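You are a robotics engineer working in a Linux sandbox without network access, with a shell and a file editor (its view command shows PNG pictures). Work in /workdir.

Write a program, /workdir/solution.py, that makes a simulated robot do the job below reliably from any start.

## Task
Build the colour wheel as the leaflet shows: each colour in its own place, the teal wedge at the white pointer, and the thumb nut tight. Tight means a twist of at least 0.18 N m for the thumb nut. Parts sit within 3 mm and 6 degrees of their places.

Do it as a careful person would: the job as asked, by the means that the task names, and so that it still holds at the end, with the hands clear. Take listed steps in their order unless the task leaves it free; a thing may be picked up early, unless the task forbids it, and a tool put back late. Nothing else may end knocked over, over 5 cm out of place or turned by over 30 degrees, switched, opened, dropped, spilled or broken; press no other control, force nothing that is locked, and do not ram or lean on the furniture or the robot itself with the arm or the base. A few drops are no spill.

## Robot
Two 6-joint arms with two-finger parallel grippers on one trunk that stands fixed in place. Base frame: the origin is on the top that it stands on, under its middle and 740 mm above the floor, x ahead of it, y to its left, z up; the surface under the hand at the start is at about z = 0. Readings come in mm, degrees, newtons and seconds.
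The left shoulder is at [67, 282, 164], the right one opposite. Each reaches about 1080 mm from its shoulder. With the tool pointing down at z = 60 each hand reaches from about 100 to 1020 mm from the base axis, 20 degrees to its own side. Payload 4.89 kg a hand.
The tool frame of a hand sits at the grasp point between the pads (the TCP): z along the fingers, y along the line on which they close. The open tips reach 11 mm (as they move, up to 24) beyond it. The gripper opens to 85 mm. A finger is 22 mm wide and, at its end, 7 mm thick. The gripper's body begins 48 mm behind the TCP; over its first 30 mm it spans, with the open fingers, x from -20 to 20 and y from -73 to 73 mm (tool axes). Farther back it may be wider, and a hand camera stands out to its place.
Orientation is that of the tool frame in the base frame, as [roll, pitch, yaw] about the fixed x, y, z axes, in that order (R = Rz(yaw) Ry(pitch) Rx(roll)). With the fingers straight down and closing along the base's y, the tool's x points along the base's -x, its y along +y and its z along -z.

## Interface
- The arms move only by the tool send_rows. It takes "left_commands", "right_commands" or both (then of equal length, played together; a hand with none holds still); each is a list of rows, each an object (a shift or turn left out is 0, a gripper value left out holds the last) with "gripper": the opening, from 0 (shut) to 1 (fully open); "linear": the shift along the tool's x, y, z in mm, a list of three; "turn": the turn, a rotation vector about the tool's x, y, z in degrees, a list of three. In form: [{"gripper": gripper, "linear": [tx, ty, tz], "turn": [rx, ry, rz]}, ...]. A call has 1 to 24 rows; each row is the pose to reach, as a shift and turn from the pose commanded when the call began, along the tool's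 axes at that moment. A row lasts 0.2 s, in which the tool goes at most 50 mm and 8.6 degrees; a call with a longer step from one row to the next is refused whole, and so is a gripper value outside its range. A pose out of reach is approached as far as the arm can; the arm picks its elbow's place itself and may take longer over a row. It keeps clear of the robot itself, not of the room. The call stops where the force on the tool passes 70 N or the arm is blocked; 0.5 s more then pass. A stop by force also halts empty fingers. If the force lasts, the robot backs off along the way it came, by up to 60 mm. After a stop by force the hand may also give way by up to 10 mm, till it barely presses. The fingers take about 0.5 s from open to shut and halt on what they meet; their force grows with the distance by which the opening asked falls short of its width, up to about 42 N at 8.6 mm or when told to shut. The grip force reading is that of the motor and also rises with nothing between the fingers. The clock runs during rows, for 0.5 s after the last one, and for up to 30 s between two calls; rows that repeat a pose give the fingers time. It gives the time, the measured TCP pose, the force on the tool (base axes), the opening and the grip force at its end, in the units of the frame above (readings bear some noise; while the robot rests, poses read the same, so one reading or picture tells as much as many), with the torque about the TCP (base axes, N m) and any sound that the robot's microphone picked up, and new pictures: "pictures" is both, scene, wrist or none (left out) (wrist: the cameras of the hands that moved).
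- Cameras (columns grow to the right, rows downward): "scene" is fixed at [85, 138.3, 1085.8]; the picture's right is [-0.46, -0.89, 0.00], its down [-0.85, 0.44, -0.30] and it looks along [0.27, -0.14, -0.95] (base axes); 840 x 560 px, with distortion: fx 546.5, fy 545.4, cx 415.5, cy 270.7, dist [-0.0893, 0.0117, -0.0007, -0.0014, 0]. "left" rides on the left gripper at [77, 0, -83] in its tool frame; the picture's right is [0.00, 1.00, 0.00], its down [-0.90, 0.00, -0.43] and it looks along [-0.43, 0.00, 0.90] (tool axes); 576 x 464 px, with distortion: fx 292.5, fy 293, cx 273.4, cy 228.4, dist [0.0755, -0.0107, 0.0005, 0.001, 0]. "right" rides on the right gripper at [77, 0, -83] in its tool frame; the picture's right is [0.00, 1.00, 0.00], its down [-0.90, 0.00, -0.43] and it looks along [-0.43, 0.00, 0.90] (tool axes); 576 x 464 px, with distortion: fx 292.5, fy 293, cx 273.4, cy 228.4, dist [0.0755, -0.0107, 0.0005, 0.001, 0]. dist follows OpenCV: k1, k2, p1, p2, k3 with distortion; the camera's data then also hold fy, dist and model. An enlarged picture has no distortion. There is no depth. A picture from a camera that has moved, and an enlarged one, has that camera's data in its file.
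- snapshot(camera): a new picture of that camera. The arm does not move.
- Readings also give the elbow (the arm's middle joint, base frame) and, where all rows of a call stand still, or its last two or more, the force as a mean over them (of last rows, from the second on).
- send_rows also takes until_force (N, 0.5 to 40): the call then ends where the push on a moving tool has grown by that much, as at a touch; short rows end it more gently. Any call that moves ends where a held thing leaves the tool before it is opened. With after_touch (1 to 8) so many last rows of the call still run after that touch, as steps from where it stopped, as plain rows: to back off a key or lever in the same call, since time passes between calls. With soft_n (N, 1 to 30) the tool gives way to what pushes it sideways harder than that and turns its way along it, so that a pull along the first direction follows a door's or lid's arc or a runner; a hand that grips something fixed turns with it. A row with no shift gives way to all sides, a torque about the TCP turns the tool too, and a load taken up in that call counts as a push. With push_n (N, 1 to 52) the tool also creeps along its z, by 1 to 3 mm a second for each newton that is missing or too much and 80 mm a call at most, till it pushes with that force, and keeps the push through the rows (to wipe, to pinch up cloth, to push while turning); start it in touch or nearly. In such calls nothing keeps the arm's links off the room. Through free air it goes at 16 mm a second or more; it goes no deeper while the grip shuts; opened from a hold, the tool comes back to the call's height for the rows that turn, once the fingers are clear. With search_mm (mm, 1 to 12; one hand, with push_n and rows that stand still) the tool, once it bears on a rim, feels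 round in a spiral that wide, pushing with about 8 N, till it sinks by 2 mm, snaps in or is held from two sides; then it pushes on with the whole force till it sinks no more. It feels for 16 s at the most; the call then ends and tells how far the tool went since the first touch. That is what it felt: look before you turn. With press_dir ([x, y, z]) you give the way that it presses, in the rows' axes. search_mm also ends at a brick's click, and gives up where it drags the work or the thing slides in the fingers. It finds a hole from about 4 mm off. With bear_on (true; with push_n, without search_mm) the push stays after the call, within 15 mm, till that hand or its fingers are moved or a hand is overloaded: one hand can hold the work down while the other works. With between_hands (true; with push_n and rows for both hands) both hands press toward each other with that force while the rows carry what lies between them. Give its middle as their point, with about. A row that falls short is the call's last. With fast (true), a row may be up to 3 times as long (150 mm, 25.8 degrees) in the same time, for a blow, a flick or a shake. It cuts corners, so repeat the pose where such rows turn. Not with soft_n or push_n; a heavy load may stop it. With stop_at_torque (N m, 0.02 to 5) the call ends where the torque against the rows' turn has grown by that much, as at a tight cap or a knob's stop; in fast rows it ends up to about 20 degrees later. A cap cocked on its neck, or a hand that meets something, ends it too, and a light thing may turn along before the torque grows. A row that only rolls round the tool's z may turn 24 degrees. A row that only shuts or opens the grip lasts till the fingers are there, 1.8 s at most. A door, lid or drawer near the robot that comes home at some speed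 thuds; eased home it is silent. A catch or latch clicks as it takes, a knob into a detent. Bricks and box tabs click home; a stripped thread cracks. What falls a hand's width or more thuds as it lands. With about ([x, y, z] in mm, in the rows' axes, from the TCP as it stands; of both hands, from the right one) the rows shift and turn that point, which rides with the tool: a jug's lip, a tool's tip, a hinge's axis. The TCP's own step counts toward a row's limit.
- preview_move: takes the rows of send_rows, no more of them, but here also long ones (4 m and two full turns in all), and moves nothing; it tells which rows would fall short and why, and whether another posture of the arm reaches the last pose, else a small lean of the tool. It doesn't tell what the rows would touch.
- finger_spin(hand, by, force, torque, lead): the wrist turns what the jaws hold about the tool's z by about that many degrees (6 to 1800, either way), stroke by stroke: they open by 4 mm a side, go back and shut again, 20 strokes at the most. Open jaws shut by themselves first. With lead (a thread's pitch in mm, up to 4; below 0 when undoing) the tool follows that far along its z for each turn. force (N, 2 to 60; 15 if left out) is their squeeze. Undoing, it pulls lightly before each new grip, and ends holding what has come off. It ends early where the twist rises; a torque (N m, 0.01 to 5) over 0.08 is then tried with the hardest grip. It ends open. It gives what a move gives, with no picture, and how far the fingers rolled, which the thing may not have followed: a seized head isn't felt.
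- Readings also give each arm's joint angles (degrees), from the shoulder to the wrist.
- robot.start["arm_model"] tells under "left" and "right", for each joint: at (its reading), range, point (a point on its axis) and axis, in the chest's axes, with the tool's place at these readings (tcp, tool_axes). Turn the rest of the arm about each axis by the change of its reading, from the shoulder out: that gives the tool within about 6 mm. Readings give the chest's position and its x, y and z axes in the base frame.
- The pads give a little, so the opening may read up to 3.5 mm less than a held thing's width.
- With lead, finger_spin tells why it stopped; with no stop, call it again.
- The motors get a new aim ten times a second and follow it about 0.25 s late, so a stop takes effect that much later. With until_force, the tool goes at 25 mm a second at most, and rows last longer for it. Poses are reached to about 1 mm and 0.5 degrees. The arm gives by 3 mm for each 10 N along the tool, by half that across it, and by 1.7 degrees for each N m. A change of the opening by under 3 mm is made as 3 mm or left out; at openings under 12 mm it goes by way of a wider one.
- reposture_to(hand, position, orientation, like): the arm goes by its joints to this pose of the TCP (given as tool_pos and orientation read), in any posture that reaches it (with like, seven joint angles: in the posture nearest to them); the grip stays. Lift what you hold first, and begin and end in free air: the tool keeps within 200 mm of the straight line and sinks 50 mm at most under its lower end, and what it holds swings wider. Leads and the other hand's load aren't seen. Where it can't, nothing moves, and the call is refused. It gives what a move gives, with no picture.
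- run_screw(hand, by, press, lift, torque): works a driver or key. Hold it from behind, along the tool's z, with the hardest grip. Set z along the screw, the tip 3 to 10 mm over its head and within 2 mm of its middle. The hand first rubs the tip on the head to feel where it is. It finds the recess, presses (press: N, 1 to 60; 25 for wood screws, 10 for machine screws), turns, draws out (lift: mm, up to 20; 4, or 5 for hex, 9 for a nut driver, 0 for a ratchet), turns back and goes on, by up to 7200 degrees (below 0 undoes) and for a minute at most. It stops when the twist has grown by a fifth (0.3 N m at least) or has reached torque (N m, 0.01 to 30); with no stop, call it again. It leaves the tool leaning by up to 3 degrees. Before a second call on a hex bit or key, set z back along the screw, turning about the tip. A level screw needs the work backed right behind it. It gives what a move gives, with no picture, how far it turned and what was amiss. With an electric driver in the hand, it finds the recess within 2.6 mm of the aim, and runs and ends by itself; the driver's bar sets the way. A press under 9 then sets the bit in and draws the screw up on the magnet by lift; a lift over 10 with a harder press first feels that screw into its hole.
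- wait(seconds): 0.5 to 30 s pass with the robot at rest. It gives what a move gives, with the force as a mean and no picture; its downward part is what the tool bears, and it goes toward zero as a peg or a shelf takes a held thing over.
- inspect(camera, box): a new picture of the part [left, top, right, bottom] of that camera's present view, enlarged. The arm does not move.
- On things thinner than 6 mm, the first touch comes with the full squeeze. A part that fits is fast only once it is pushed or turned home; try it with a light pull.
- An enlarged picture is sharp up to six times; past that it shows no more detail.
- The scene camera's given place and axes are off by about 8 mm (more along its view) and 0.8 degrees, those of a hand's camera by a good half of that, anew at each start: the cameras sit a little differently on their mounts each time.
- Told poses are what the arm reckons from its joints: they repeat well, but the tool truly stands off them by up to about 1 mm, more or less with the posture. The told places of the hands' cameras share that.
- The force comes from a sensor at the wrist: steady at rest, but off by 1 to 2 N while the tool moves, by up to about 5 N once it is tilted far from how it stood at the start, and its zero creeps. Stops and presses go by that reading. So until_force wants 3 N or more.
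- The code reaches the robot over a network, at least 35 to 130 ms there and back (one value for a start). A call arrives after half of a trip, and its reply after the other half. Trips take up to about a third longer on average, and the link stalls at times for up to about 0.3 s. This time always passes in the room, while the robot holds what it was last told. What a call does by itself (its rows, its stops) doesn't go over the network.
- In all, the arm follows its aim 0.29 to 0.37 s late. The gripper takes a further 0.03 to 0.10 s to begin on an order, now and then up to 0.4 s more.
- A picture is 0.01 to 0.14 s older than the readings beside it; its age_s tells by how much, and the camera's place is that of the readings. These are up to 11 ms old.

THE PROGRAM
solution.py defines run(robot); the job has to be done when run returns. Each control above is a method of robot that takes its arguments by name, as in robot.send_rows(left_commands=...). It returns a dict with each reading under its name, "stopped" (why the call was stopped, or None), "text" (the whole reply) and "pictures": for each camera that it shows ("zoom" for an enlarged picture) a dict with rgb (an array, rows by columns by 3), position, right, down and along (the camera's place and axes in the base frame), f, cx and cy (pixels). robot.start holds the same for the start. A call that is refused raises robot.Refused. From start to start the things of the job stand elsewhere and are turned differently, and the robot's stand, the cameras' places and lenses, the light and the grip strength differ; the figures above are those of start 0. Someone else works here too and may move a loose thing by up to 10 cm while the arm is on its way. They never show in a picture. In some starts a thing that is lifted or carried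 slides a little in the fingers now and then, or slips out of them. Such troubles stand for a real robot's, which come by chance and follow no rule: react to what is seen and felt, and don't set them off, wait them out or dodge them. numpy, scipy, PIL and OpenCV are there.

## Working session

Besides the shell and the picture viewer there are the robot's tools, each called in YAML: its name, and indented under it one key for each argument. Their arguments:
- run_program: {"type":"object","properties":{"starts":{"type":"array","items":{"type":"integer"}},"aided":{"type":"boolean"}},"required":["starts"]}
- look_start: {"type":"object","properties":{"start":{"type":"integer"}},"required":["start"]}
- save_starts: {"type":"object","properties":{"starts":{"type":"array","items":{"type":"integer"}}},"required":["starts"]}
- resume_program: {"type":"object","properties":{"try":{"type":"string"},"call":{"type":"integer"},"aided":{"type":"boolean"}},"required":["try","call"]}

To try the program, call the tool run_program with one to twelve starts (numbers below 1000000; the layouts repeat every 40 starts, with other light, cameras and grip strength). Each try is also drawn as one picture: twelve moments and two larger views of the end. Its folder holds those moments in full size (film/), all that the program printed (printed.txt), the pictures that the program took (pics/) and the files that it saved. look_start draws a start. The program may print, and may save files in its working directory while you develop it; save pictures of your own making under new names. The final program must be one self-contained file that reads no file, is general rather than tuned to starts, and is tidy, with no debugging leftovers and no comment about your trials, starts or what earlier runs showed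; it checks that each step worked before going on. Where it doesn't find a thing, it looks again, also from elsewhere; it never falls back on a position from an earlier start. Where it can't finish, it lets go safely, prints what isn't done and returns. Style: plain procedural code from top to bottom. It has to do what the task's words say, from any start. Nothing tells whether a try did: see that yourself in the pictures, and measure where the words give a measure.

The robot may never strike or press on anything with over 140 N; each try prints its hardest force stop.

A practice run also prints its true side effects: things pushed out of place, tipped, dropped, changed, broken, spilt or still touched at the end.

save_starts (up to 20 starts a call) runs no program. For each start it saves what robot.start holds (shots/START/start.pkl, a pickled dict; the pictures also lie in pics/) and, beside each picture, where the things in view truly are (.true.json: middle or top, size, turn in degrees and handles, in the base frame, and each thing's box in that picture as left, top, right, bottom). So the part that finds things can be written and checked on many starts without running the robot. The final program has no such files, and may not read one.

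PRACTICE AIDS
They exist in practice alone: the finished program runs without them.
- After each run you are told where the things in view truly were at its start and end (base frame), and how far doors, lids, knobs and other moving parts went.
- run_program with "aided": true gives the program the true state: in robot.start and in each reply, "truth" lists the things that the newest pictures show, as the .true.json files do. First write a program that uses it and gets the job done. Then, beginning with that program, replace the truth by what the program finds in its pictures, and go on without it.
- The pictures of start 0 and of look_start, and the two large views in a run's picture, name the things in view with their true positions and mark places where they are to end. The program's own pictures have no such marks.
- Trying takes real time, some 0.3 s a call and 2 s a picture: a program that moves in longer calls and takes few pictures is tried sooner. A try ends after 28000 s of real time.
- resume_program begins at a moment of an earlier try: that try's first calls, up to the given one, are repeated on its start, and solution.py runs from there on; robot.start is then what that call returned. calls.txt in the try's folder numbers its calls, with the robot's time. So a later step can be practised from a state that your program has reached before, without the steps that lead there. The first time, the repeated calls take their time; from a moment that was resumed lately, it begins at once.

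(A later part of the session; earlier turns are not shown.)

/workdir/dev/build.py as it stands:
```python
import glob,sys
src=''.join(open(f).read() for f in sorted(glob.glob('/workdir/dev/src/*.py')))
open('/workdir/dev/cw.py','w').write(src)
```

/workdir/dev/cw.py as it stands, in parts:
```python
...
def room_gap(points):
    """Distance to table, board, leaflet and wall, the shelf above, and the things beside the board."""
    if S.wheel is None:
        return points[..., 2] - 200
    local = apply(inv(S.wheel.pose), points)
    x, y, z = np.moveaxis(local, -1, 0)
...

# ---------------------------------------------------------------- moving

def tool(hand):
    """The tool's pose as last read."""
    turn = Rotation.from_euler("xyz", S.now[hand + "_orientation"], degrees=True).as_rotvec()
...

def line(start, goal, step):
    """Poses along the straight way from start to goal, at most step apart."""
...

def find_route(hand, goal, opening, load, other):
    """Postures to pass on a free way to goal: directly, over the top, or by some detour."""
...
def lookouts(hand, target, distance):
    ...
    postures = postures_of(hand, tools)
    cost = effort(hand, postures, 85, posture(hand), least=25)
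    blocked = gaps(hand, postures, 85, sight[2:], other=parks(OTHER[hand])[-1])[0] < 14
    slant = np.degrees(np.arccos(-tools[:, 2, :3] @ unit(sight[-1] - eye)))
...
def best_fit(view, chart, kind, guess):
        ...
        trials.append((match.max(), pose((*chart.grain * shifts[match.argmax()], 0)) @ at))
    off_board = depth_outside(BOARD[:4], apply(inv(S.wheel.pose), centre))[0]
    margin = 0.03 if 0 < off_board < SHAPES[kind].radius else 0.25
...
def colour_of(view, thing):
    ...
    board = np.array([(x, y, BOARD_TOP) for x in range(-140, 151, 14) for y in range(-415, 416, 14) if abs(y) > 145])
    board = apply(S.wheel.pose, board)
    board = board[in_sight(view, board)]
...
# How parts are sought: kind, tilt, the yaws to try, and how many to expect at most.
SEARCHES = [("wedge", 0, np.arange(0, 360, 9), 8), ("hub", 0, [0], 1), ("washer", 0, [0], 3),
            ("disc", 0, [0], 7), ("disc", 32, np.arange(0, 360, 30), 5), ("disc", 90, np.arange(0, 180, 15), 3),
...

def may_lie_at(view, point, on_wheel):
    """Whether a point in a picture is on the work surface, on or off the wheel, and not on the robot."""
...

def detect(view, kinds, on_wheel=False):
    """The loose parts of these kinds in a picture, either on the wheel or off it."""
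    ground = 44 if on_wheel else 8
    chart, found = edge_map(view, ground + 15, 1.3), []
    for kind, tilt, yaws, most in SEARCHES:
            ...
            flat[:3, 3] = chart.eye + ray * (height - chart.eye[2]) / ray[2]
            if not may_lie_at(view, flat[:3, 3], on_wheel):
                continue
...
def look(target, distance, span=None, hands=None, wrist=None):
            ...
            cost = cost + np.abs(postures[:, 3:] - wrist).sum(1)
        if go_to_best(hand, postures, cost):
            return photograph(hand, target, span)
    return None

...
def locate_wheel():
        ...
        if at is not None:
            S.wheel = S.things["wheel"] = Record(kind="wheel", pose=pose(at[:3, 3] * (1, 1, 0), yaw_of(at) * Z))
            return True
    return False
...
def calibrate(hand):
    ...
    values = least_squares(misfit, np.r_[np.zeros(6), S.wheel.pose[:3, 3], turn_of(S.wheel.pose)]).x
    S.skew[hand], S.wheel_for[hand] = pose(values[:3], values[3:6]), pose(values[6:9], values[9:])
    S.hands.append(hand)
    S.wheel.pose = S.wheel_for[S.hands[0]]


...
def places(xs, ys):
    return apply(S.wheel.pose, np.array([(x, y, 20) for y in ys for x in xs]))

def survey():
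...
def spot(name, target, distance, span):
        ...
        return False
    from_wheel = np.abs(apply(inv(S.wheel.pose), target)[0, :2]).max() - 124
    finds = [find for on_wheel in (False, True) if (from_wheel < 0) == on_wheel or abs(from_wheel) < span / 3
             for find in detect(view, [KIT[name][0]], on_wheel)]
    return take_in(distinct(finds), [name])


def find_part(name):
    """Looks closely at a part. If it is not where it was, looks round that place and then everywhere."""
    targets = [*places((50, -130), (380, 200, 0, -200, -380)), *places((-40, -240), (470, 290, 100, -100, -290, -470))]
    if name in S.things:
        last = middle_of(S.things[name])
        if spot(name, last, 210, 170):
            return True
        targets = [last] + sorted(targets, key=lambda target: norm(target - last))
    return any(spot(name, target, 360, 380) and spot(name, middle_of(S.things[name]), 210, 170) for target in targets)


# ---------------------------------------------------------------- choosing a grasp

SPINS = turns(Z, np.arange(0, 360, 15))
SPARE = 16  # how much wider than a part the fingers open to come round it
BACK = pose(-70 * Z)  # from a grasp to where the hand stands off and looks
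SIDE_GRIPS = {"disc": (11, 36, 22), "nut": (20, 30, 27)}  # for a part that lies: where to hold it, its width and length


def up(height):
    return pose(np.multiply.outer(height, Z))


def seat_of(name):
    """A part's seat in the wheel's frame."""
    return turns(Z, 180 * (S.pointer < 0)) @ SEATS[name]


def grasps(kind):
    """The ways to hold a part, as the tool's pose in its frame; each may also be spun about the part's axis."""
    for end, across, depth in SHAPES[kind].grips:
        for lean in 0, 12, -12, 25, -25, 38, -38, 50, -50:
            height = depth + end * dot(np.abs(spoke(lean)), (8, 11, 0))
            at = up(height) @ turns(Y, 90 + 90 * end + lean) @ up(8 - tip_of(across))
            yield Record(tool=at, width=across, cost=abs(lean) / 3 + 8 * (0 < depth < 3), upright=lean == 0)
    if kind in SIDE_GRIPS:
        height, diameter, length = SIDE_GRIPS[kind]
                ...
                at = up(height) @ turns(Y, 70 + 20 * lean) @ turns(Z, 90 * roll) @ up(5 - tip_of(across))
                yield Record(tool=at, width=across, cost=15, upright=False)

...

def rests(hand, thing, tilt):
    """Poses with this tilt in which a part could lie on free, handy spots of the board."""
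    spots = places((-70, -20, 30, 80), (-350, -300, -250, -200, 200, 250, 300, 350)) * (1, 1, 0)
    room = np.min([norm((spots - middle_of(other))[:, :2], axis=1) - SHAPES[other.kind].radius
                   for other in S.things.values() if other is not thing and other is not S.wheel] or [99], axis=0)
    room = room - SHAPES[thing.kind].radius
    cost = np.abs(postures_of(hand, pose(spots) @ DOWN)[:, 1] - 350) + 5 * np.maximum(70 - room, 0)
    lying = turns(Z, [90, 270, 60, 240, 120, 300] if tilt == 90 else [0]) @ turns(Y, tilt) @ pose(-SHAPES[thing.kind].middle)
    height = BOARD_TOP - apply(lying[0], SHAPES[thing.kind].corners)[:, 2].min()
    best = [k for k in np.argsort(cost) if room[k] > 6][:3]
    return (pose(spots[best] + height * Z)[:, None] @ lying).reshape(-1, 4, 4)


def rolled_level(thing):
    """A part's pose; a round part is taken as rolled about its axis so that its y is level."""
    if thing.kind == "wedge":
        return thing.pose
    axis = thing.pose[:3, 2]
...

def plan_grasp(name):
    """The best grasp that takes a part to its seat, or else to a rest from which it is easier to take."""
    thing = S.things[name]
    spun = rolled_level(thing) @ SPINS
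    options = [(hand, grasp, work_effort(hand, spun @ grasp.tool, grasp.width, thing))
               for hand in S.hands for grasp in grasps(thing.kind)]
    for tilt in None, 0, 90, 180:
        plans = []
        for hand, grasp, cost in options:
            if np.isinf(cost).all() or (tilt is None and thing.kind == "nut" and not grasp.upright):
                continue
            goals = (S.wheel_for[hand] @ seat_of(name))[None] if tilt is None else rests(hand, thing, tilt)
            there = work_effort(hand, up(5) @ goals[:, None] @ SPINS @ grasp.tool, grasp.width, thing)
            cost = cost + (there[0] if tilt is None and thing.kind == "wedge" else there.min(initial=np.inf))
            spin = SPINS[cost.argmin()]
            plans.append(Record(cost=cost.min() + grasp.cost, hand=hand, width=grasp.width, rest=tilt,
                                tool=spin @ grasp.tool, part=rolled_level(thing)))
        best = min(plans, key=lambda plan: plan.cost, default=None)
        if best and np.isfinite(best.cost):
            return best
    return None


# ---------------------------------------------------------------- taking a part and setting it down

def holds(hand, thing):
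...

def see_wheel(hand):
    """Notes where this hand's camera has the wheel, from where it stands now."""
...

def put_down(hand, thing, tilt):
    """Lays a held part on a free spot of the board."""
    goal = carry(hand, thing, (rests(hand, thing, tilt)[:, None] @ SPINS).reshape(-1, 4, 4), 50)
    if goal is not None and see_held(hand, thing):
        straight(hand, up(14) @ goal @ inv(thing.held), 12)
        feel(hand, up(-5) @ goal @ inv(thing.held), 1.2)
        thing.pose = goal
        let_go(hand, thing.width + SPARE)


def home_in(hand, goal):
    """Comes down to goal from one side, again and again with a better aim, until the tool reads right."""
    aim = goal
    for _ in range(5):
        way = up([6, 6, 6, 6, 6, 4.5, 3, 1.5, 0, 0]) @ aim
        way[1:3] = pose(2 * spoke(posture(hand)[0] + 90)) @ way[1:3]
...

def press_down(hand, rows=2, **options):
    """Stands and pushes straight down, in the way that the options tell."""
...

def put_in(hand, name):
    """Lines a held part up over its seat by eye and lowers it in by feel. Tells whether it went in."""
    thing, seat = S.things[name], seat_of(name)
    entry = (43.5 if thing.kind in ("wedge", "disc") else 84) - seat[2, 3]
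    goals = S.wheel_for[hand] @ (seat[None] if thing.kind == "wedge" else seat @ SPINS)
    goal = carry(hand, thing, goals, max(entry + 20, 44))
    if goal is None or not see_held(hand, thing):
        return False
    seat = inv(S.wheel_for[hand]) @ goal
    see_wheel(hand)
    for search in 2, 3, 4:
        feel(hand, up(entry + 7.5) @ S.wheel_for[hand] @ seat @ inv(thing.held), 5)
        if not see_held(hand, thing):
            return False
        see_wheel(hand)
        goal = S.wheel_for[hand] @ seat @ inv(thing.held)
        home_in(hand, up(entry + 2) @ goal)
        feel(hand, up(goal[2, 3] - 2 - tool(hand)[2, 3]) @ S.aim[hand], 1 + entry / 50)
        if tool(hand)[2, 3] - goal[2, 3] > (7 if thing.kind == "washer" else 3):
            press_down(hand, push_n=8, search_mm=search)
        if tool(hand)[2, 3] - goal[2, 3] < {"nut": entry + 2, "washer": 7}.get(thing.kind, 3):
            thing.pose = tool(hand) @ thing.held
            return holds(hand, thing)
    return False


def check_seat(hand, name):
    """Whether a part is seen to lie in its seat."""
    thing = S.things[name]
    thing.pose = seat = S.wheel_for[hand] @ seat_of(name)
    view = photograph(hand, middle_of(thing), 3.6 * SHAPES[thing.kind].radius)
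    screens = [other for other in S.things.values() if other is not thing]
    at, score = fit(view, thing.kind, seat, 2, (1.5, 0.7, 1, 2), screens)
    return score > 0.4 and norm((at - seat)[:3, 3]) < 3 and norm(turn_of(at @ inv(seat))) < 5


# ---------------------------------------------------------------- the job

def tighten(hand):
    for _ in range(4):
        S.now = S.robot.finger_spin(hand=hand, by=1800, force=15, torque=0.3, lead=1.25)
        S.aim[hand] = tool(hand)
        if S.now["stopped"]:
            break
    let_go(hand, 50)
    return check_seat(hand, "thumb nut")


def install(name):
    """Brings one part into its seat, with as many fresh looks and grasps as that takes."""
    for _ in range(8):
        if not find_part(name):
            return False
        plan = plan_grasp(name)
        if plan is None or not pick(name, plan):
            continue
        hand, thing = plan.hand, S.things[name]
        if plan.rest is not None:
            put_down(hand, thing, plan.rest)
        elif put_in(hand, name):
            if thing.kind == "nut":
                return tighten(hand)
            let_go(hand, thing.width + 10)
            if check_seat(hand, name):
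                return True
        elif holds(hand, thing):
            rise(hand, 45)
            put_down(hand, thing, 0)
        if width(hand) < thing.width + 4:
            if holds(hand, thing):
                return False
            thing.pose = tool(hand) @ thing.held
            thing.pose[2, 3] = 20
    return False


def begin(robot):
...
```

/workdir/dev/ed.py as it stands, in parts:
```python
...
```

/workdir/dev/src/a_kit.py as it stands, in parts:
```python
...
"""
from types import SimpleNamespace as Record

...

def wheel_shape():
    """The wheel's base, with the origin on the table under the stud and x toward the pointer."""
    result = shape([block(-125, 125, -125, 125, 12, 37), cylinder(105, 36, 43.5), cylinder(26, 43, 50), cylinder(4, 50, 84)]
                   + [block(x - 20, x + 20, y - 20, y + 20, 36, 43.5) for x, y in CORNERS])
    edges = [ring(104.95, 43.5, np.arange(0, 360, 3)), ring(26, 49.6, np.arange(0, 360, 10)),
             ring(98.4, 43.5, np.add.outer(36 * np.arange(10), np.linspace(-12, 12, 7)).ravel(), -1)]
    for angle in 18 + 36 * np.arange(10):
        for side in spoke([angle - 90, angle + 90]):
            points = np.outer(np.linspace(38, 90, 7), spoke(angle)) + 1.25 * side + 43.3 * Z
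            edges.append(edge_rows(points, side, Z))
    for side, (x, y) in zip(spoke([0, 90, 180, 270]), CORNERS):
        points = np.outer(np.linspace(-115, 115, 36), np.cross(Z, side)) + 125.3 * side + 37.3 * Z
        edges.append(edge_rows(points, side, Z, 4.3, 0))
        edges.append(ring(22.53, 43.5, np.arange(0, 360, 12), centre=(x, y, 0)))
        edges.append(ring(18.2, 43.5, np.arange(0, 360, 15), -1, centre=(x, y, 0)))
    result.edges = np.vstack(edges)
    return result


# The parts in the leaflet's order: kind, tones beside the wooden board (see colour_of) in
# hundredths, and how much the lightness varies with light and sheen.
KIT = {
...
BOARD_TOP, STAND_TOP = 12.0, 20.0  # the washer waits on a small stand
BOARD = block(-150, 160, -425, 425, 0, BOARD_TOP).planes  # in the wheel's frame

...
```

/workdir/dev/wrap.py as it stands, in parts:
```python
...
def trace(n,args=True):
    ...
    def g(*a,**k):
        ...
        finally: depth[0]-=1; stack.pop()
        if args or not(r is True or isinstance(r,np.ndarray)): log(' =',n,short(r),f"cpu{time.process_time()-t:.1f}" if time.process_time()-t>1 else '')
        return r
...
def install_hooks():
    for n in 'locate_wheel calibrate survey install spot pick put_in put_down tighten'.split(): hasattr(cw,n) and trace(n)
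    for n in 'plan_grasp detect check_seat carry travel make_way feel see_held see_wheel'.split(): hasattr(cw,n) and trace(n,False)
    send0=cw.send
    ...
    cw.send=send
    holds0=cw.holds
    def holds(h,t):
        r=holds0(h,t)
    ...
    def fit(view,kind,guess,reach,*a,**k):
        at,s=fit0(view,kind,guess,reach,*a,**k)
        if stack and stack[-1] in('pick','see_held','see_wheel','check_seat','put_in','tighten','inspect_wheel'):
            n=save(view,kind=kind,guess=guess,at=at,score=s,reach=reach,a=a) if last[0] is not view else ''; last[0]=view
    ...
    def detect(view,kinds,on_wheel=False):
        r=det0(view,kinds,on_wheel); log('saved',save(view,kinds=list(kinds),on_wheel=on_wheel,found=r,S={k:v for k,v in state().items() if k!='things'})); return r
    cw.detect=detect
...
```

```bash
cd /workdir/dev; export OMP_NUM_THREADS=1 OPENBLAS_NUM_THREADS=1; cat > pl3.py <<'E'
from fv import *
def marks(v,kind,at,scr,scale=1.3):
    im=cv2.resize(v.rgb,None,fx=scale,fy=scale,interpolation=cv2.INTER_CUBIC)
    pixel=norm(at[:3,3]-v.camera[:3,3])/v.f
    p,a,w=outline(v,open_edges(v,kind,at,scr),at); off,sure=nearest_edges(v,p,a,max(3*pixel,1),pixel,p[:,2]>40)
    for q,o,s in zip(project(v,p),off,sure):
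        cv2.circle(im,tuple(((q+.5)*scale).astype(int)),2,(0,255,0) if s>.5 and abs(o)<.5 else (255,0,0),-1)
    return im
ims=[]
for r,n in ('012_start13',269),('012_start13',355):
    d=load(glob.glob(f'/workdir/runs/{r}/fits/{n:04d}*')[0]); v=d['view']; scr=d['a'][-1]
    res=[fit(v,'wheel',pose((*(2*spoke(a)[:2]),0))@d['at'],3,(1.5,1.5,.1,.3),scr) for a in range(0,360,45)]
    print([(at[:3,3].round(1).tolist(),round(s,2)) for at,s in res]); at,s=best_of(res); ims.append(marks(v,'wheel',at,scr))
sheet(ims,2)
E
python3 pl3.py
```

```text
[([305.8, 387.6, -0.3], 0.47), ([305.9, 387.9, -0.3], 0.48), ([305.9, 387.9, -0.3], 0.48), ([305.9, 387.9, -0.3], 0.53), ([305.7, 387.6, -0.3], 0.51), ([305.7, 387.5, -0.2], 0.48), ([305.7, 387.6, -0.2], 0.51), ([305.9, 387.7, -0.2], 0.53)]
[([306.2, 388.5, -0.2], 0.47), ([306.1, 388.6, -0.3], 0.47), ([306.1, 388.7, -0.4], 0.47), ([306.1, 388.7, -0.4], 0.47), ([306.1, 388.6, -0.3], 0.48), ([305.9, 386.9, -0.4], 0.3), ([306.2, 386.3, -0.1], 0.35), ([307.6, 386.1, 0.2], 0.3)]
```

View /workdir/dev/a.png

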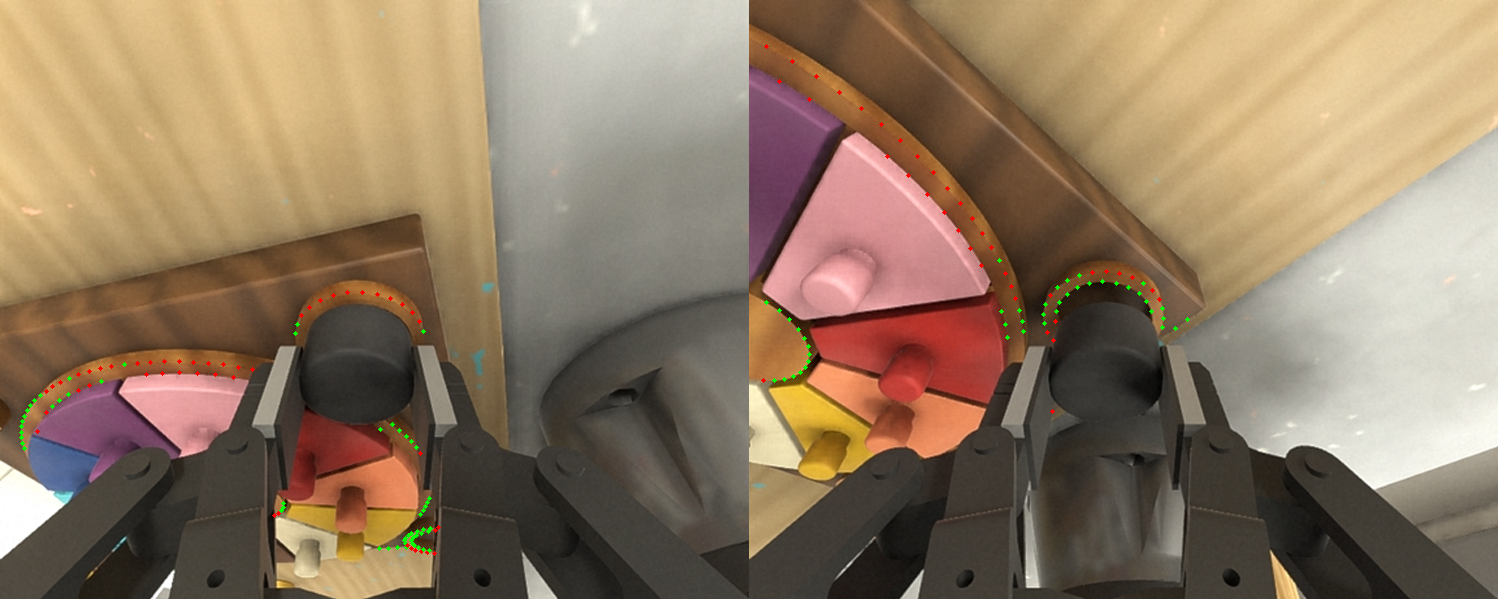

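```bash
cd /workdir/dev; export OMP_NUM_THREADS=1 OPENBLAS_NUM_THREADS=1; python3 - <<'E'
from ed import *
func('a_kit.py','wheel_shape','''
def wheel_shape():
    """The wheel's base, with the origin on the table under the stud and x toward the pointer."""
    result = shape([block(-125, 125, -125, 125, 12, 36), cylinder(105, 36, 43.5), cylinder(26, 43, 50), cylinder(4, 50, 84)]
                   + [block(x - 19, x + 19, y - 19, y + 19, 36, 43.5) for x, y in CORNERS])
    edges = [ring(26, 49.6, np.arange(0, 360, 10)),
             ring(98.4, 43.5, np.add.outer(36 * np.arange(10), np.linspace(-12, 12, 7)).ravel(), -1)]
    for angle in 18 + 36 * np.arange(10):
        for side in spoke([angle - 90, angle + 90]):
            points = np.outer(np.linspace(38, 90, 7), spoke(angle)) + 1.25 * side + 43.3 * Z
            edges.append(edge_rows(points, side, Z))
    for radius, step, centre in [(104.95, 3, 0 * Z)] + [(22.53, 12, (x, y, 0)) for x, y in CORNERS]:
        edges.append(ring(radius, 43.5, np.arange(0, 360, step), centre=centre, crease=0.2))
        edges.append(ring(radius, 36, np.arange(0, 360, step), cap=-Z, centre=centre))
    for side, (x, y) in zip(spoke([0, 90, 180, 270]), CORNERS):
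        points = np.outer(np.linspace(-115, 115, 36), np.cross(Z, side)) + 125.3 * side + 37.3 * Z
        edges.append(edge_rows(points, side, Z, 4.3, 0))
        edges.append(ring(18.2, 43.5, np.arange(0, 360, 15), -1, centre=(x, y, 0)))
    result.edges = np.vstack(edges)
    return result
''')
func('a_kit.py','ring','''
def ring(radius, height, angles, outward=1, cap=Z, centre=(0, 0, 0), crease=1.0):
    """Edge samples of a flat face's round border: its outline, or a hole with outward -1."""
    return edge_rows(centre + radius * spoke(angles) + height * Z, outward * spoke(angles), cap, 0, crease)
''')
E
python3 build.py; python3 pl2.py; python3 pl3.py
```

```text
wedge 34 scatter [0.02 0.03 0.04 0.05] minscore [0.72 0.76 0.81] maxscore [0.73 0.76 0.81] vs old [0.05 0.09 0.1 ]
disc 67 scatter [0.14 0.4  3.4  3.85] minscore [0.34 0.43 0.66] maxscore [0.52 0.59 0.69] vs old [0.44 1.43 2.59]
hub 2 scatter [0.03 0.03 0.03 0.03] minscore [0.75 0.75 0.78] maxscore [0.75 0.76 0.78] vs old [0.06 0.07 0.07]
washer 3 scatter [0.04 0.04 0.04 0.04] minscore [0.66 0.67 0.7 ] maxscore [0.67 0.68 0.72] vs old [0.1 0.1 0.1]
[([306.2, 388.5, -0.0], 0.57), ([306.2, 388.5, -0.0], 0.54), ([306.2, 388.5, -0.0], 0.55), ([306.1, 388.5, 0.0], 0.57), ([306.1, 388.4, 0.0], 0.57), ([306.1, 388.3, 0.1], 0.57), ([306.1, 388.4, 0.0], 0.57), ([306.2, 388.4, 0.0], 0.57)]
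[([306.1, 388.9, -0.3], 0.58), ([306.0, 388.9, -0.4], 0.58), ([306.0, 389.0, -0.4], 0.58), ([306.0, 389.0, -0.4], 0.58), ([306.0, 388.9, -0.4], 0.59), ([306.0, 388.9, -0.3], 0.59), ([306.1, 388.8, -0.3], 0.59), ([306.1, 388.8, -0.3], 0.59)]
```

```bash
cd /workdir/dev; export OMP_NUM_THREADS=1 OPENBLAS_NUM_THREADS=1; python3 - <<'E'
from ed import *
# ---- arm
sub('a_kit.py',".planes  # in the wheel's frame",".planes  # about the place where the wheel is first found")
sub('b_arm.py','''    if S.wheel is None:
        return points[..., 2] - 200
    local = apply(inv(S.wheel.pose), points)''','''    if S.board is None:
        return points[..., 2] - 200
    local = apply(inv(S.board), points)''')
sub('b_arm.py','''

# ---------------------------------------------------------------- moving
''','''

def sameness(hand, postures, tried):
    """A cost for postures that are much like those already tried, given as (hand, posture)."""
    return sum(40 * np.exp(-(((postures - old) / (8, 50, 30, 20, 20, 45)) ** 2).sum(-1))
               for who, old in tried if who == hand)


# ---------------------------------------------------------------- moving
''')
sub('b_arm.py','''def line(start, goal, step):''','''def in_reach(hand, path):
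    """Whether the robot itself finds that the tool can pass through these poses."""
    rows = rows_for(hand, path[np.linspace(len(path) - 1, 0, min(len(path), 24)).round().astype(int)[::-1]])
    try:
        return "every row is in reach" in S.robot.preview_move(**{hand + "_commands": rows})["text"]
    except S.robot.Refused:
        return False


def line(start, goal, step):''')
func('b_arm.py','find_route','''
def free_ways(hand, goal, opening, load):
    """Paths of the tool to a posture that touch nothing: directly, over the top, or by some detour."""
    start, dice = posture(hand), np.random.default_rng(0)
    thing, points = load or (None, None)
    own, rest = gaps(hand, np.array([start, goal]), opening, points, thing)
    need_own, need_rest = min(own.min() - 2, 30), min(rest.min() - 1, 10)
    routes = [[start, goal]]
    for rise in (20, 45, 90, 160, 260):
        top = min(start[2], goal[2]) + rise
        routes.append([start, *(np.r_[end[:2], max(end[2], top), end[3:]] for end in (start, goal)), goal])
    for _ in range(40):
        shift = dice.normal(size=6) * (25, 70, 0, 10, 10, 30) + (0, 50, dice.uniform(0, 150), 0, 0, 0)
        routes.append([start, (start + goal) / 2 + shift, goal])
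        routes.append([start, start + shift, goal + shift, goal])
    for route in routes:
        legs = [(a, b) for a, b in zip(route, route[1:]) if norm(a - b) > 1e-6]
        own, rest = gaps(hand, np.vstack([goal] + [sweep(hand, *leg, 14) for leg in legs]), opening, points, thing)
        if own.min() > max(need_own, -20) and rest.min() > need_rest:
            yield [arm_at(hand, sweep(hand, *leg, 42))[0][1:] for leg in legs]
''')
func('b_arm.py','travel','''
def travel(hand, goal, opening=None, load=None):
    """Takes the arm to a posture through free air. load is (a carried thing, its points in the tool's frame)."""
    for legs in islice(free_ways(hand, goal, max(width(hand), opening or 0), load), 16):
        if not legs or in_reach(hand, np.vstack(legs)):
            return all(send(hand, leg, opening) for leg in legs)
    return False
''')
sub('a_kit.py','from types import','from itertools import islice\nfrom types import')
sub('c_pictures.py','''    cost = effort(hand, postures, 85, posture(hand), least=25)
''','''    cost = effort(hand, postures, 85, posture(hand), least=25) + sameness(hand, postures, S.looks)
''')
# ---- fit
sub('d_fit.py','apply(inv(S.wheel.pose), centre)','apply(inv(S.board), centre)')
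sub('d_fit.py','board = apply(S.wheel.pose, board)','board = apply(S.board, board)')
sub('d_fit.py','np.arange(0, 360, 9), 8)','np.arange(0, 360, 9), 11)')
func('d_fit.py','may_lie_at','''
def grounds_near(point, span):
    """About how high a part may rest within span of this point: beside the wheel, on it, or on its stud."""
    x, y, _ = apply(inv(S.wheel.pose), point)[0]
    outside = max(abs(x), abs(y)) - 124
    return [8] * int(outside > -span) + [44] * int(outside < span) + [72] * int(np.hypot(x, y) < 15 + span)


def may_lie_at(view, point, ground):
    """Whether a point in a picture is over such ground, and not on the robot or far from the board."""
    x, y, _ = apply(inv(S.board), point)[0]
    if not (-400 < x < 260 and abs(y) < 600) or ground not in grounds_near(point, 5):
        return False
    sight = apply(inv(view.tool), np.linspace(view.camera[:3, 3], point, 12)[3:])
    return gaps(view.hand, postures_of(view.hand, view.tool[None]), 85, sight)[0][0] > 6
''')
sub('d_fit.py','''def detect(view, kinds, on_wheel=False):
    """The loose parts of these kinds in a picture, either on the wheel or off it."""
    ground = 44 if on_wheel else 8
''','''def detect(view, kinds, ground=8):
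    """The parts of these kinds in a picture that rest at about the height of this ground."""
''')
sub('d_fit.py','flat[:3, 3], on_wheel)','flat[:3, 3], ground)')
sub('d_fit.py','(-400 < x < 260 and abs(y) < 600)','(-400 < x < 200 and abs(y) < 555)')
# ---- search
sub('e_search.py','''            S.wheel = S.things["wheel"] = Record(kind="wheel", pose=pose(at[:3, 3] * (1, 1, 0), yaw_of(at) * Z))
''','''            S.wheel.pose = S.board = pose(at[:3, 3] * (1, 1, 0), yaw_of(at) * Z)
            S.things["wheel"] = S.wheel
''')
sub('e_search.py','''    S.skew[hand], S.wheel_for[hand] = pose(values[:3], values[3:6]), pose(values[6:9], values[9:])
    S.hands.append(hand)
    S.wheel.pose = S.wheel_for[S.hands[0]]
''','''    S.skew[hand] = pose(values[:3], values[3:6])
    S.wheel.pose = S.board = pose(values[6:9], values[9:])
    S.hands.append(hand)


def seat_of(name):
    """A part's seat in the wheel's frame."""
    return turns(Z, 180 * (S.pointer < 0)) @ SEATS[name]


def note_wheel(at):
    """Notes where the wheel stands now, and with it the parts that it holds."""
    S.wheel.pose = pose(at[:3, 3], yaw_of(at) * Z)
    for name in S.seated:
        S.things[name].pose = S.wheel.pose @ seat_of(name)


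def all_but(thing):
    return [other for other in S.things.values() if other is not thing]


def see_wheel(view):
    """Measures where the wheel stands now, as a push may shift it a little. Tells whether it shows."""
    best = None, 0
    for shift in 0 * Z, *(2 * spoke([0, 90, 180, 270])):
        best = best_of([best, fit(view, "wheel", pose(shift) @ S.wheel.pose, 2.5, (1.5, 1.5, 0.1, 0.3), all_but(S.wheel))])
        if best[1] > 0.58:
            break
    if best[1] > 0.42:
        note_wheel(best[0])
    return best[1] > 0.42


def overview():
    """A picture of the whole wheel from above, which is sought anew if it has been moved."""
    for distance in 290, 400, 400:
        view = look(apply(S.wheel.pose, 44 * Z)[0], distance, 1.2 * distance)
        if view is None or see_wheel(view):
            return view
        at = find_wheel(view, yaw_of(S.wheel.pose) + np.arange(-40, 41, 4))
        if at is not None:
            note_wheel(at)
    return None
''')
sub('e_search.py','''        if go_to_best(hand, postures, cost):
''','''        if go_to_best(hand, postures, cost):
            S.looks.append((hand, posture(hand)))
''')
sub('e_search.py','return apply(S.wheel.pose, np.array([(x, y, 20)','return apply(S.board, np.array([(x, y, 20)')
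sub('e_search.py','''    from_wheel = np.abs(apply(inv(S.wheel.pose), target)[0, :2]).max() - 124
    finds = [find for on_wheel in (False, True) if (from_wheel < 0) == on_wheel or abs(from_wheel) < span / 3
             for find in detect(view, [KIT[name][0]], on_wheel)]
''','''    finds = [find for ground in grounds_near(target, span / 2) for find in detect(view, [KIT[name][0]], ground)]
''')
func('e_search.py','find_part','''
def find_part(name):
    """Looks closely at a part. If it is not where it was, looks round that place and then everywhere."""
    targets = [*places((50, -130), (380, 200, 0, -200, -380)), *places((-40, -240), (470, 290, 100, -100, -290, -470))]
    if name in S.things:
        last = middle_of(S.things[name])
        if spot(name, last, 210, 170):
            return True
        targets = [last, last] + sorted(targets, key=lambda target: norm(target - last))
    return any(spot(name, target, 360, 380) and spot(name, middle_of(S.things[name]), 210, 170) for target in targets)


def shows_seated(view, name):
    """Whether a picture shows a part in its seat."""
    thing, seat = S.things[name], S.wheel.pose @ seat_of(name)
    at, score = fit(view, thing.kind, seat, 2, (1.5, 0.3, 0.5, 1.5), all_but(thing))
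    return score > 0.48 and norm((at - seat)[:3, 3]) < 2.2


def check_seat(hand, name):
    """Looks from where a hand stands whether a part lies in its seat."""
    kind = KIT[name][0]
    see_wheel(photograph(hand))
    middle = apply(S.wheel.pose @ seat_of(name), SHAPES[kind].middle)[0]
    return shows_seated(photograph(hand, middle, 3.6 * SHAPES[kind].radius), name)


def found_seated(name):
    """Whether a part that was found near its seat lies in it, as seen from two sides."""
    thing = S.things[name]
    middle = apply(S.wheel.pose @ seat_of(name), SHAPES[thing.kind].middle)[0]
    if norm(middle_of(thing) - middle) > 6 or tilt_of(thing.pose) > 20:
        return False
    views = (look(middle, 210, 300) for _ in range(2))
    return all(view and check_seat(view.hand, name) for view in views)
''')
# ---- handling
func('f_handling.py','seat_of','')
func('f_handling.py','check_seat','')
func('f_handling.py','see_wheel','')
sub('f_handling.py','''cost=abs(lean) / 3 + 8 * (0 < depth < 3), upright=lean == 0)''','''cost=abs(lean) / 3 + 8 * (0 < depth < 3), end=end, lean=lean)''')
sub('f_handling.py','cost=15, upright=False)','cost=15, end=0, lean=90)')
func('f_handling.py','rests','''
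def rests(hand, thing, tilt):
    """Poses with this tilt in which a part could lie on free spots of the board, handy to be taken up again."""
    body = SHAPES[thing.kind]
    spots = places((-70, -20, 30, 80), (-350, -300, -250, -200, 200, 250, 300, 350)) * (1, 1, 0)
    room = np.min([norm((spots - middle_of(other))[:, :2], axis=1) - SHAPES[other.kind].radius
                   for other in all_but(thing)], axis=0) - body.radius
    cost = np.abs(postures_of(hand, pose(spots) @ DOWN)[:, 1] - 380) + 5 * np.maximum(70 - room, 0)
    best = [k for k in np.argsort(cost) if room[k] > -20][:6]
    lying = turns(Z, np.arange(0, 360, 30) if tilt == 90 else [0]) @ turns(Y, tilt) @ pose(-body.middle)
    height = BOARD_TOP - apply(lying[0], body.corners)[:, 2].min()
    poses = (pose(spots[best] + height * Z)[:, None] @ lying).reshape(-1, 4, 4)
    again = np.min([work_effort(hand, poses[:, None] @ SPINS[::6] @ grasp.tool, grasp.width, thing).min(1)
                    for grasp in grasps(thing.kind)
                    if grasp.end == (-1 if tilt == 180 else 1) and abs(grasp.lean) == (50 if tilt == 90 else 0)], axis=0)
    return poses[[k for k in np.argsort(again) if again[k] < again.min() + 25][:24 if tilt == 90 else 3]]
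''')
func('f_handling.py','plan_grasp','''
def plan_grasp(name):
    """The best grasp that takes a part to its seat, or else to a rest from which it is easier to take."""
    thing, best = S.things[name], Record(cost=np.inf)
    spun, options = rolled_level(thing) @ SPINS, []
    for hand in S.hands:
        for grasp in grasps(thing.kind):
            cost = work_effort(hand, spun @ grasp.tool, grasp.width, thing) + grasp.cost
            if np.isfinite(cost).any():
                options.append((hand, grasp, cost + sameness(hand, postures_of(hand, spun @ grasp.tool), S.misses)))
    options.sort(key=lambda option: option[2].min())
    for tilt, detour in (None, 0), (0, 110), (90, 240), (180, 420):
        goals = {}
        for hand, grasp, cost in options:
            if cost.min() + detour > best.cost or (tilt is None and thing.kind == "nut" and grasp.lean):
                continue
            if hand not in goals:
                goals[hand] = (S.wheel.pose @ seat_of(name))[None] if tilt is None else rests(hand, thing, tilt)
            there = work_effort(hand, up(5) @ goals[hand][:, None] @ SPINS @ grasp.tool, grasp.width, thing)
            cost = cost + detour + (there[0] if tilt is None and thing.kind == "wedge" else there.min(initial=np.inf))
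            if cost.min() < best.cost:
                best = Record(cost=cost.min(), hand=hand, width=grasp.width, rest=tilt,
                              tool=SPINS[cost.argmin()] @ grasp.tool, part=rolled_level(thing))
    return best if np.isfinite(best.cost) else None
''')
func('f_handling.py','pick','''
def take(name, plan):
    """Stands off from a part, looks where it lies now and grips it."""
    hand, thing = plan.hand, S.things[name]
    standoff, there = postures_of(hand, plan.part @ plan.tool @ np.array([BACK, np.eye(4)]))
    S.misses.append((hand, there))
    if not (make_way(hand, [standoff, there]) and travel(hand, standoff, plan.width + SPARE)):
        return False
    view, level = photograph(hand, middle_of(thing), 130), abs(plan.part[2, 2]) > 0.999
    at, score = fit(view, thing.kind, plan.part, 4, (2, 0.7, 0.2, 5) if level else (2, 2, 8, 8))
    goal = at @ plan.tool
    if score < 0.45 or norm((at - plan.part)[:3, 3]) > 8 or not in_reach(hand, up([0, 12, 25]) @ goal):
        return False
    thing.pose, thing.width = at, plan.width
    straight(hand, goal @ up(-45))
    if not feel(hand, goal, 4, 7):
        straight(hand, goal @ BACK, 15)
        return False
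    set_fingers(hand, 0)
    if not holds(hand, thing):
        let_go(hand, plan.width + SPARE)
        return False
    if thing.kind == "washer" and "stand" not in S.things:
        S.things["stand"] = Record(kind="washer", pose=at)
    thing.held = inv(S.aim[hand]) @ at
    S.misses.pop()
    return True
''')
func('f_handling.py','put_down','''
def put_down(hand, thing, tilt):
    """Lays a held part on a free spot of the board or, failing that, on whatever is right under it."""
    goal = carry(hand, thing, (rests(hand, thing, tilt)[:, None] @ SPINS).reshape(-1, 4, 4), 50)
    if not holds(hand, thing):
        return
    if see_held(hand, thing) and goal is not None:
        straight(hand, up(14) @ goal @ inv(thing.held), 12)
    lowest = apply(S.aim[hand] @ thing.held, SHAPES[thing.kind].corners)[:, 2].min()
    feel(hand, up(-lowest - 3) @ S.aim[hand], max(lowest / 20, 1.2))
    thing.pose = tool(hand) @ thing.held
    let_go(hand, thing.width + SPARE)
''')
sub('f_handling.py','''    for _ in range(5):
        way''','''    for _ in range(4):
        way''')
sub('f_handling.py','< 0.22:','< 0.3:')
func('f_handling.py','press_down','''
def search(hand, radius):
    """Presses lightly down and feels round for the way in."""
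    S.now = S.robot.send_rows(**{hand + "_commands": [{"linear": [0, 0, 0]}] * 2}, push_n=8, search_mm=radius,
                              press_dir=(-S.aim[hand][2, :3]).tolist())
    S.aim[hand] = tool(hand)
''')
func('f_handling.py','put_in','''
def put_in(hand, name):
    """Lines a held part up over its seat by eye and lowers it in by feel. Tells whether it went in."""
    thing, seat = S.things[name], seat_of(name)
    entry = (43.5 if thing.kind in ("wedge", "disc") else 84) - seat[2, 3]
    short = {"washer": 7, "nut": 10}.get(thing.kind, 3)  # how far over its seat it may stop: on the pads or the thread
    goals = S.wheel.pose @ (seat[None] if thing.kind == "wedge" else seat @ SPINS)
    goal = carry(hand, thing, goals, max(entry + 20, 44))
    seat = goal if goal is None else inv(S.wheel.pose) @ goal
    if goal is None or not (see_held(hand, thing) and see_wheel(photograph(hand))):
        return False
    for radius in 2, 3, 4:
        feel(hand, up(entry + 7.5) @ S.wheel.pose @ seat @ inv(thing.held), 5)
        if not see_held(hand, thing):
            return False
        see_wheel(photograph(hand))
        goal = S.wheel.pose @ seat @ inv(thing.held)
        home_in(hand, up(entry + 2) @ goal)
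        feel(hand, up(goal[2, 3] - 2 - tool(hand)[2, 3]) @ S.aim[hand], 1 + entry / 50)
        touched = tool(hand)[2, 3] - goal[2, 3]
        if touched > short and holds(hand, thing):
            search(hand, radius)
        height = tool(hand)[2, 3] - goal[2, 3]
        if height < short or (thing.kind == "nut" and height < touched - 2.5):
            thing.pose = tool(hand) @ thing.held
            return holds(hand, thing)
    return False


def twist(hand, nut):
    """Turns the nut on with the hardest grip, a little at a time. Tells whether that takes a firm twist."""
    straight(hand, S.aim[hand] @ turns(Z, -30))
    idle, torques = S.now[hand + "_wrist_torque"][2], []
    set_fingers(hand, 0)
    for _ in range(14):
        straight(hand, S.aim[hand] @ turns(Z, 2))
        torques.append(S.now[hand + "_wrist_torque"][2] - idle)
        if len(torques) > 2 and not 0.07 < np.median(torques[-3:]) < 0.34:
            break
    return holds(hand, nut) and np.sort(torques)[-2] > 0.26


def tighten(hand, nut):
    """Runs the nut down its stud and pulls it tight. Tells whether it is."""
    for _ in range(6):
        S.now = S.robot.finger_spin(hand=hand, by=1800, force=15, torque=0.3, lead=1.25)
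        S.aim[hand] = tool(hand)
        if twist(hand, nut):
            return True
        if not holds(hand, nut):
            break
    return False
''')
open('src/g_job.py','w').write('''

# ---------------------------------------------------------------- the job

def attempt(name):
    """Takes a part to its seat or, if it lies too awkwardly for that, to a better rest. Tells whether it is seated."""
    plan = plan_grasp(name)
    if plan is None or not take(name, plan):
        return False
    hand, thing = plan.hand, S.things[name]
    on_stud = thing.kind in ("hub", "washer", "nut") and norm((thing.pose - S.wheel.pose)[:2, 3]) < 5
    placed = on_stud and thing.kind == "nut"
    if not placed:
        rise(hand, max((96 if on_stud else 80) - thing.pose[2, 3], 30))
        placed = plan.rest is None and put_in(hand, name)
    if placed:
        fast = thing.kind != "nut" or tighten(hand, thing)
        let_go(hand, thing.width + 10)
        return fast and check_seat(hand, name)
    if holds(hand, thing) and plan.rest is None:
        rise(hand, 45)
    if holds(hand, thing):
        put_down(hand, thing, plan.rest or 0)
    if width(hand) < thing.width + 4:  # it has slipped out: look first under where the hand was
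        thing.pose = tool(hand) @ thing.held
        thing.pose[2, 3] = min(grounds_near(middle_of(thing), 0))
    elif plan.rest is None:
        overview()
    return False


def install(name):
    """Brings one part into its seat, with as many fresh looks and grasps as that takes."""
    S.looks, S.misses = [], []
    for _ in range(12):
        if not find_part(name):
            return False
        if (KIT[name][0] != "nut" and found_seated(name)) or attempt(name):
            S.seated.append(name)
            note_wheel(S.wheel.pose)
            return True
    return False


def review():
    """Looks over the whole wheel, and puts back any part that has left its seat. Tells whether all are in."""
    view = overview()
    for name in [name for name in S.seated if not (view and shows_seated(view, name))]:
        S.seated.remove(name)
        if not install(name):
            return False
    return True


def build():
    if not locate_wheel():
        return
    for hand in SIDE:
        calibrate(hand)
    if not S.hands:
        return
    survey()
    for name in KIT:
        if name == "hub plate" and not review():  # once the hub is on, the wedges are locked
            return
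        if not install(name):
            return


def begin(robot):
    S.robot, S.now = robot, robot.start
    S.aim = {hand: tool(hand) for hand in SIDE}
    S.mount = {hand: inv(tool(hand)) @ camera_of(robot.start["pictures"][hand]) for hand in SIDE}
    S.skew = {hand: np.eye(4) for hand in SIDE}
    S.board_tones = {hand: np.zeros(3) for hand in SIDE}
    S.wheel, S.board, S.pointer, S.things = Record(kind="wheel"), None, 0.0, {}
    S.hands, S.seated, S.looks, S.misses = [], [], [], []


def run(robot):
    begin(robot)
    build()
    missing = [name for name in KIT if name not in S.seated]
    print("Not done: " + ", ".join(missing) if missing else "The wheel is built and the thumb nut is tight.")
''')
s=open('wrap.py').read()
s=s.replace("spot pick put_in put_down tighten'","spot take put_in put_down tighten review'").replace("see_held see_wheel'.split()","see_held see_wheel shows_seated found_seated twist'.split()")
s=s.replace("('pick','see_held','see_wheel','check_seat','put_in','tighten','inspect_wheel')","('take','see_held','see_wheel','shows_seated')").replace("on_wheel=False","ground=8").replace("kinds,on_wheel)","kinds,ground)").replace("on_wheel=on_wheel","ground=ground")
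s=s.replace("""    holds0=cw.holds
""","""    reach0=cw.in_reach
    def in_reach(h,path):
        r=reach0(h,path)
        if not r: log('in_reach False',h,postures_of(h,path[-1]).round())
        return r
    cw.in_reach=in_reach
    straight0=cw.straight
    def straight(h,*a,**k):
        r=straight0(h,*a,**k)
        if stack and stack[-1]=='twist': log('tz',S.now[h+'_wrist_torque'][2])
        return r
    cw.straight=straight
    holds0=cw.holds
""",1).replace("if args or not(r is True or isinstance(r,np.ndarray))","if args or not(r is True or r is np.True_ or isinstance(r,np.ndarray) or (n=='found_seated' and r is False))")
open('wrap.py','w').write(s)
E
python3 build.py; python3 -m pyflakes cw.py 2>/dev/null; cat > plan1.py <<'E'
"""offline planning from a checkpoint"""
from fv import *
import wrap
def ck(run,pat):
    vars(S).update(pickle.load(open(sorted(glob.glob(f'/workdir/runs/{run}/ck*{pat}*'))[-1],'rb')))
    if not hasattr(S,'seated') or run<'021': S.board=S.wheel.pose; S.misses=[]; S.looks=[]; S.seated=[]
if __name__=='__main__':
  for run,name,flip in ('012_start7','grey disc',0),('012_start7','grey disc',1),('012_start20','white disc',0),('012_start20','white disc',1),('012_start2','thumb nut',0),('014_start13','thumb nut',0),('012_start7','thumb nut',0),('012_start20','thumb nut',0),('012_start34','thumb nut',0):
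    ck(run,'install'); t=S.things[name]; c=middle_of(t)
    if 'nut' in name:
        for n in KIT:
            if n!=name and n in S.things: S.things[n].pose=S.wheel.pose@seat_of(n)
        t.pose=pose((c[0],c[1],13.5))@turns(Y,180*(run in('012_start2','014_start13')))@pose(-13.5*Z)
    elif flip: t.pose=t.pose@pose(22*Z)@turns(X,180)
    for k in range(5):
        t0=time.time(); p=plan_grasp(name); print(run,name,wrap.short(t)[:34],'->',wrap.short(p),round(time.time()-t0,1))
        if p is None or p.rest is None: break
        t.held=inv(p.tool); t.width=p.width; goals=(rests(p.hand,t,p.rest)[:,None]@SPINS).reshape(-1,4,4); cost=work_effort(p.hand,up(5)@goals@p.tool,p.width,t); t.pose=goals[cost.argmin()]
E
python3 plan1.py
```

```text
012_start7 grey disc disc[179.9 429.6  15.9]t90 s0.75 c -> plan(right cost 378 rest 90 w36 lean 70 U[  66.  822.   32.   -3.   65. -120.]) 0.4
012_start7 grey disc disc[ 385.5 -211.3   30. ]t90 s0.7 -> plan(right cost 71 rest None w36 lean 38 U[-25. 215.  39.  29.  45.  52.]) 0.4
012_start7 grey disc disc[179.9 429.6  15.9]t90 s0.75 c -> plan(right cost 375 rest 90 w36 lean 110 U[  66.  822.   32.   -3.   65. -120.]) 0.3
012_start7 grey disc disc[ 385.5 -211.3   30. ]t90 s0.7 -> plan(right cost 71 rest None w36 lean 38 U[ 19. 399.  39.  51.  99.  -7.]) 0.4
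012_start20 white disc disc[179.8 408.5  16.9]t90 s0.82 c -> plan(right cost 365 rest 90 w36 lean 70 U[  65.  800.   33.   -5.   66. -116.]) 0.4
012_start20 white disc disc[ 385.  -209.1   30. ]t90 s0.8 -> plan(right cost 86 rest None w36 lean 38 U[-25. 216.  39.  28.  44.  53.]) 0.6
012_start20 white disc disc[179.8 408.5  16.9]t90 s0.82 c -> plan(right cost 363 rest 90 w36 lean 110 U[  65.  800.   33.   -5.   66. -116.]) 0.5
012_start20 white disc disc[ 385.  -209.1   30. ]t90 s0.8 -> plan(left cost 71 rest None w36 lean 38 U[-35. 637.  39.  28.  44. -53.]) 0.5
012_start2 thumb nut nut[ 150.5 -340.2   13.6]t180 s0.8 -> plan(right cost 316 rest 90 w18 lean 130 U[ 28. 128.  37.  45. 114. -22.]) 0.7
012_start2 thumb nut nut[ 434.2 -210.8   26.7]t90 s0.80 -> plan(right cost 176 rest 0 w30 lean 38 U[ 27. 451.  36.  47. 115. -22.]) 0.8
012_start2 thumb nut nut[ 434.2 -210.8   25.4]t0 s0.80  -> plan(right cost 9 rest None w30 lean 0 U[ 11. 407.  50.  -0.  90. -64.]) 0.7
014_start13 thumb nut nut[ 89.9 -48.4  13.6]t180 s0.78 c -> plan(left cost 313 rest 90 w18 lean 130 U[-53. 403.  37.  43.  62. -27.]) 1.1
014_start13 thumb nut nut[336.5 689.3  26.7]t90 s0.78 c[ -> plan(left cost 176 rest 0 w30 lean 38 U[ 86. 311.  36.  47.  64. -23.]) 0.6
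014_start13 thumb nut nut[336.5 689.3  25.4]t0 s0.78 c[- -> plan(left cost 9 rest None w30 lean 0 U[ 65. 362.  50.  -0.  90. -55.]) 0.4
012_start7 thumb nut nut[ 181.1 -395.3   13.4]t0 s0.81  -> plan(right cost 174 rest 0 w30 lean 38 U[  1. 128.  40.  29. 115. -38.]) 0.6
012_start7 thumb nut nut[ 385.6 -311.3   25.4]t0 s0.81  -> plan(right cost 23 rest None w30 lean 0 U[ -5. 316.  50.  -0.  90.  -5.]) 0.7
012_start20 thumb nut nut[ 228.1 -437.8   13.4]t0 s0.80  -> plan(left cost 112 rest None w30 lean 0 U[-70. 864.  38.  -0.  90.  50.]) 0.5
012_start34 thumb nut nut[ 234.4 -477.1   13.4]t0 s0.68  -> plan(right cost 144 rest 0 w30 lean 12 U[-49. 160.  40.   8.  99. -48.]) 0.7
012_start34 thumb nut nut[ 384.8 -361.4   25.4]t0 s0.68  -> plan(right cost 18 rest None w30 lean 0 U[-14. 302.  50.  -0.  90.   1.]) 0.7
```

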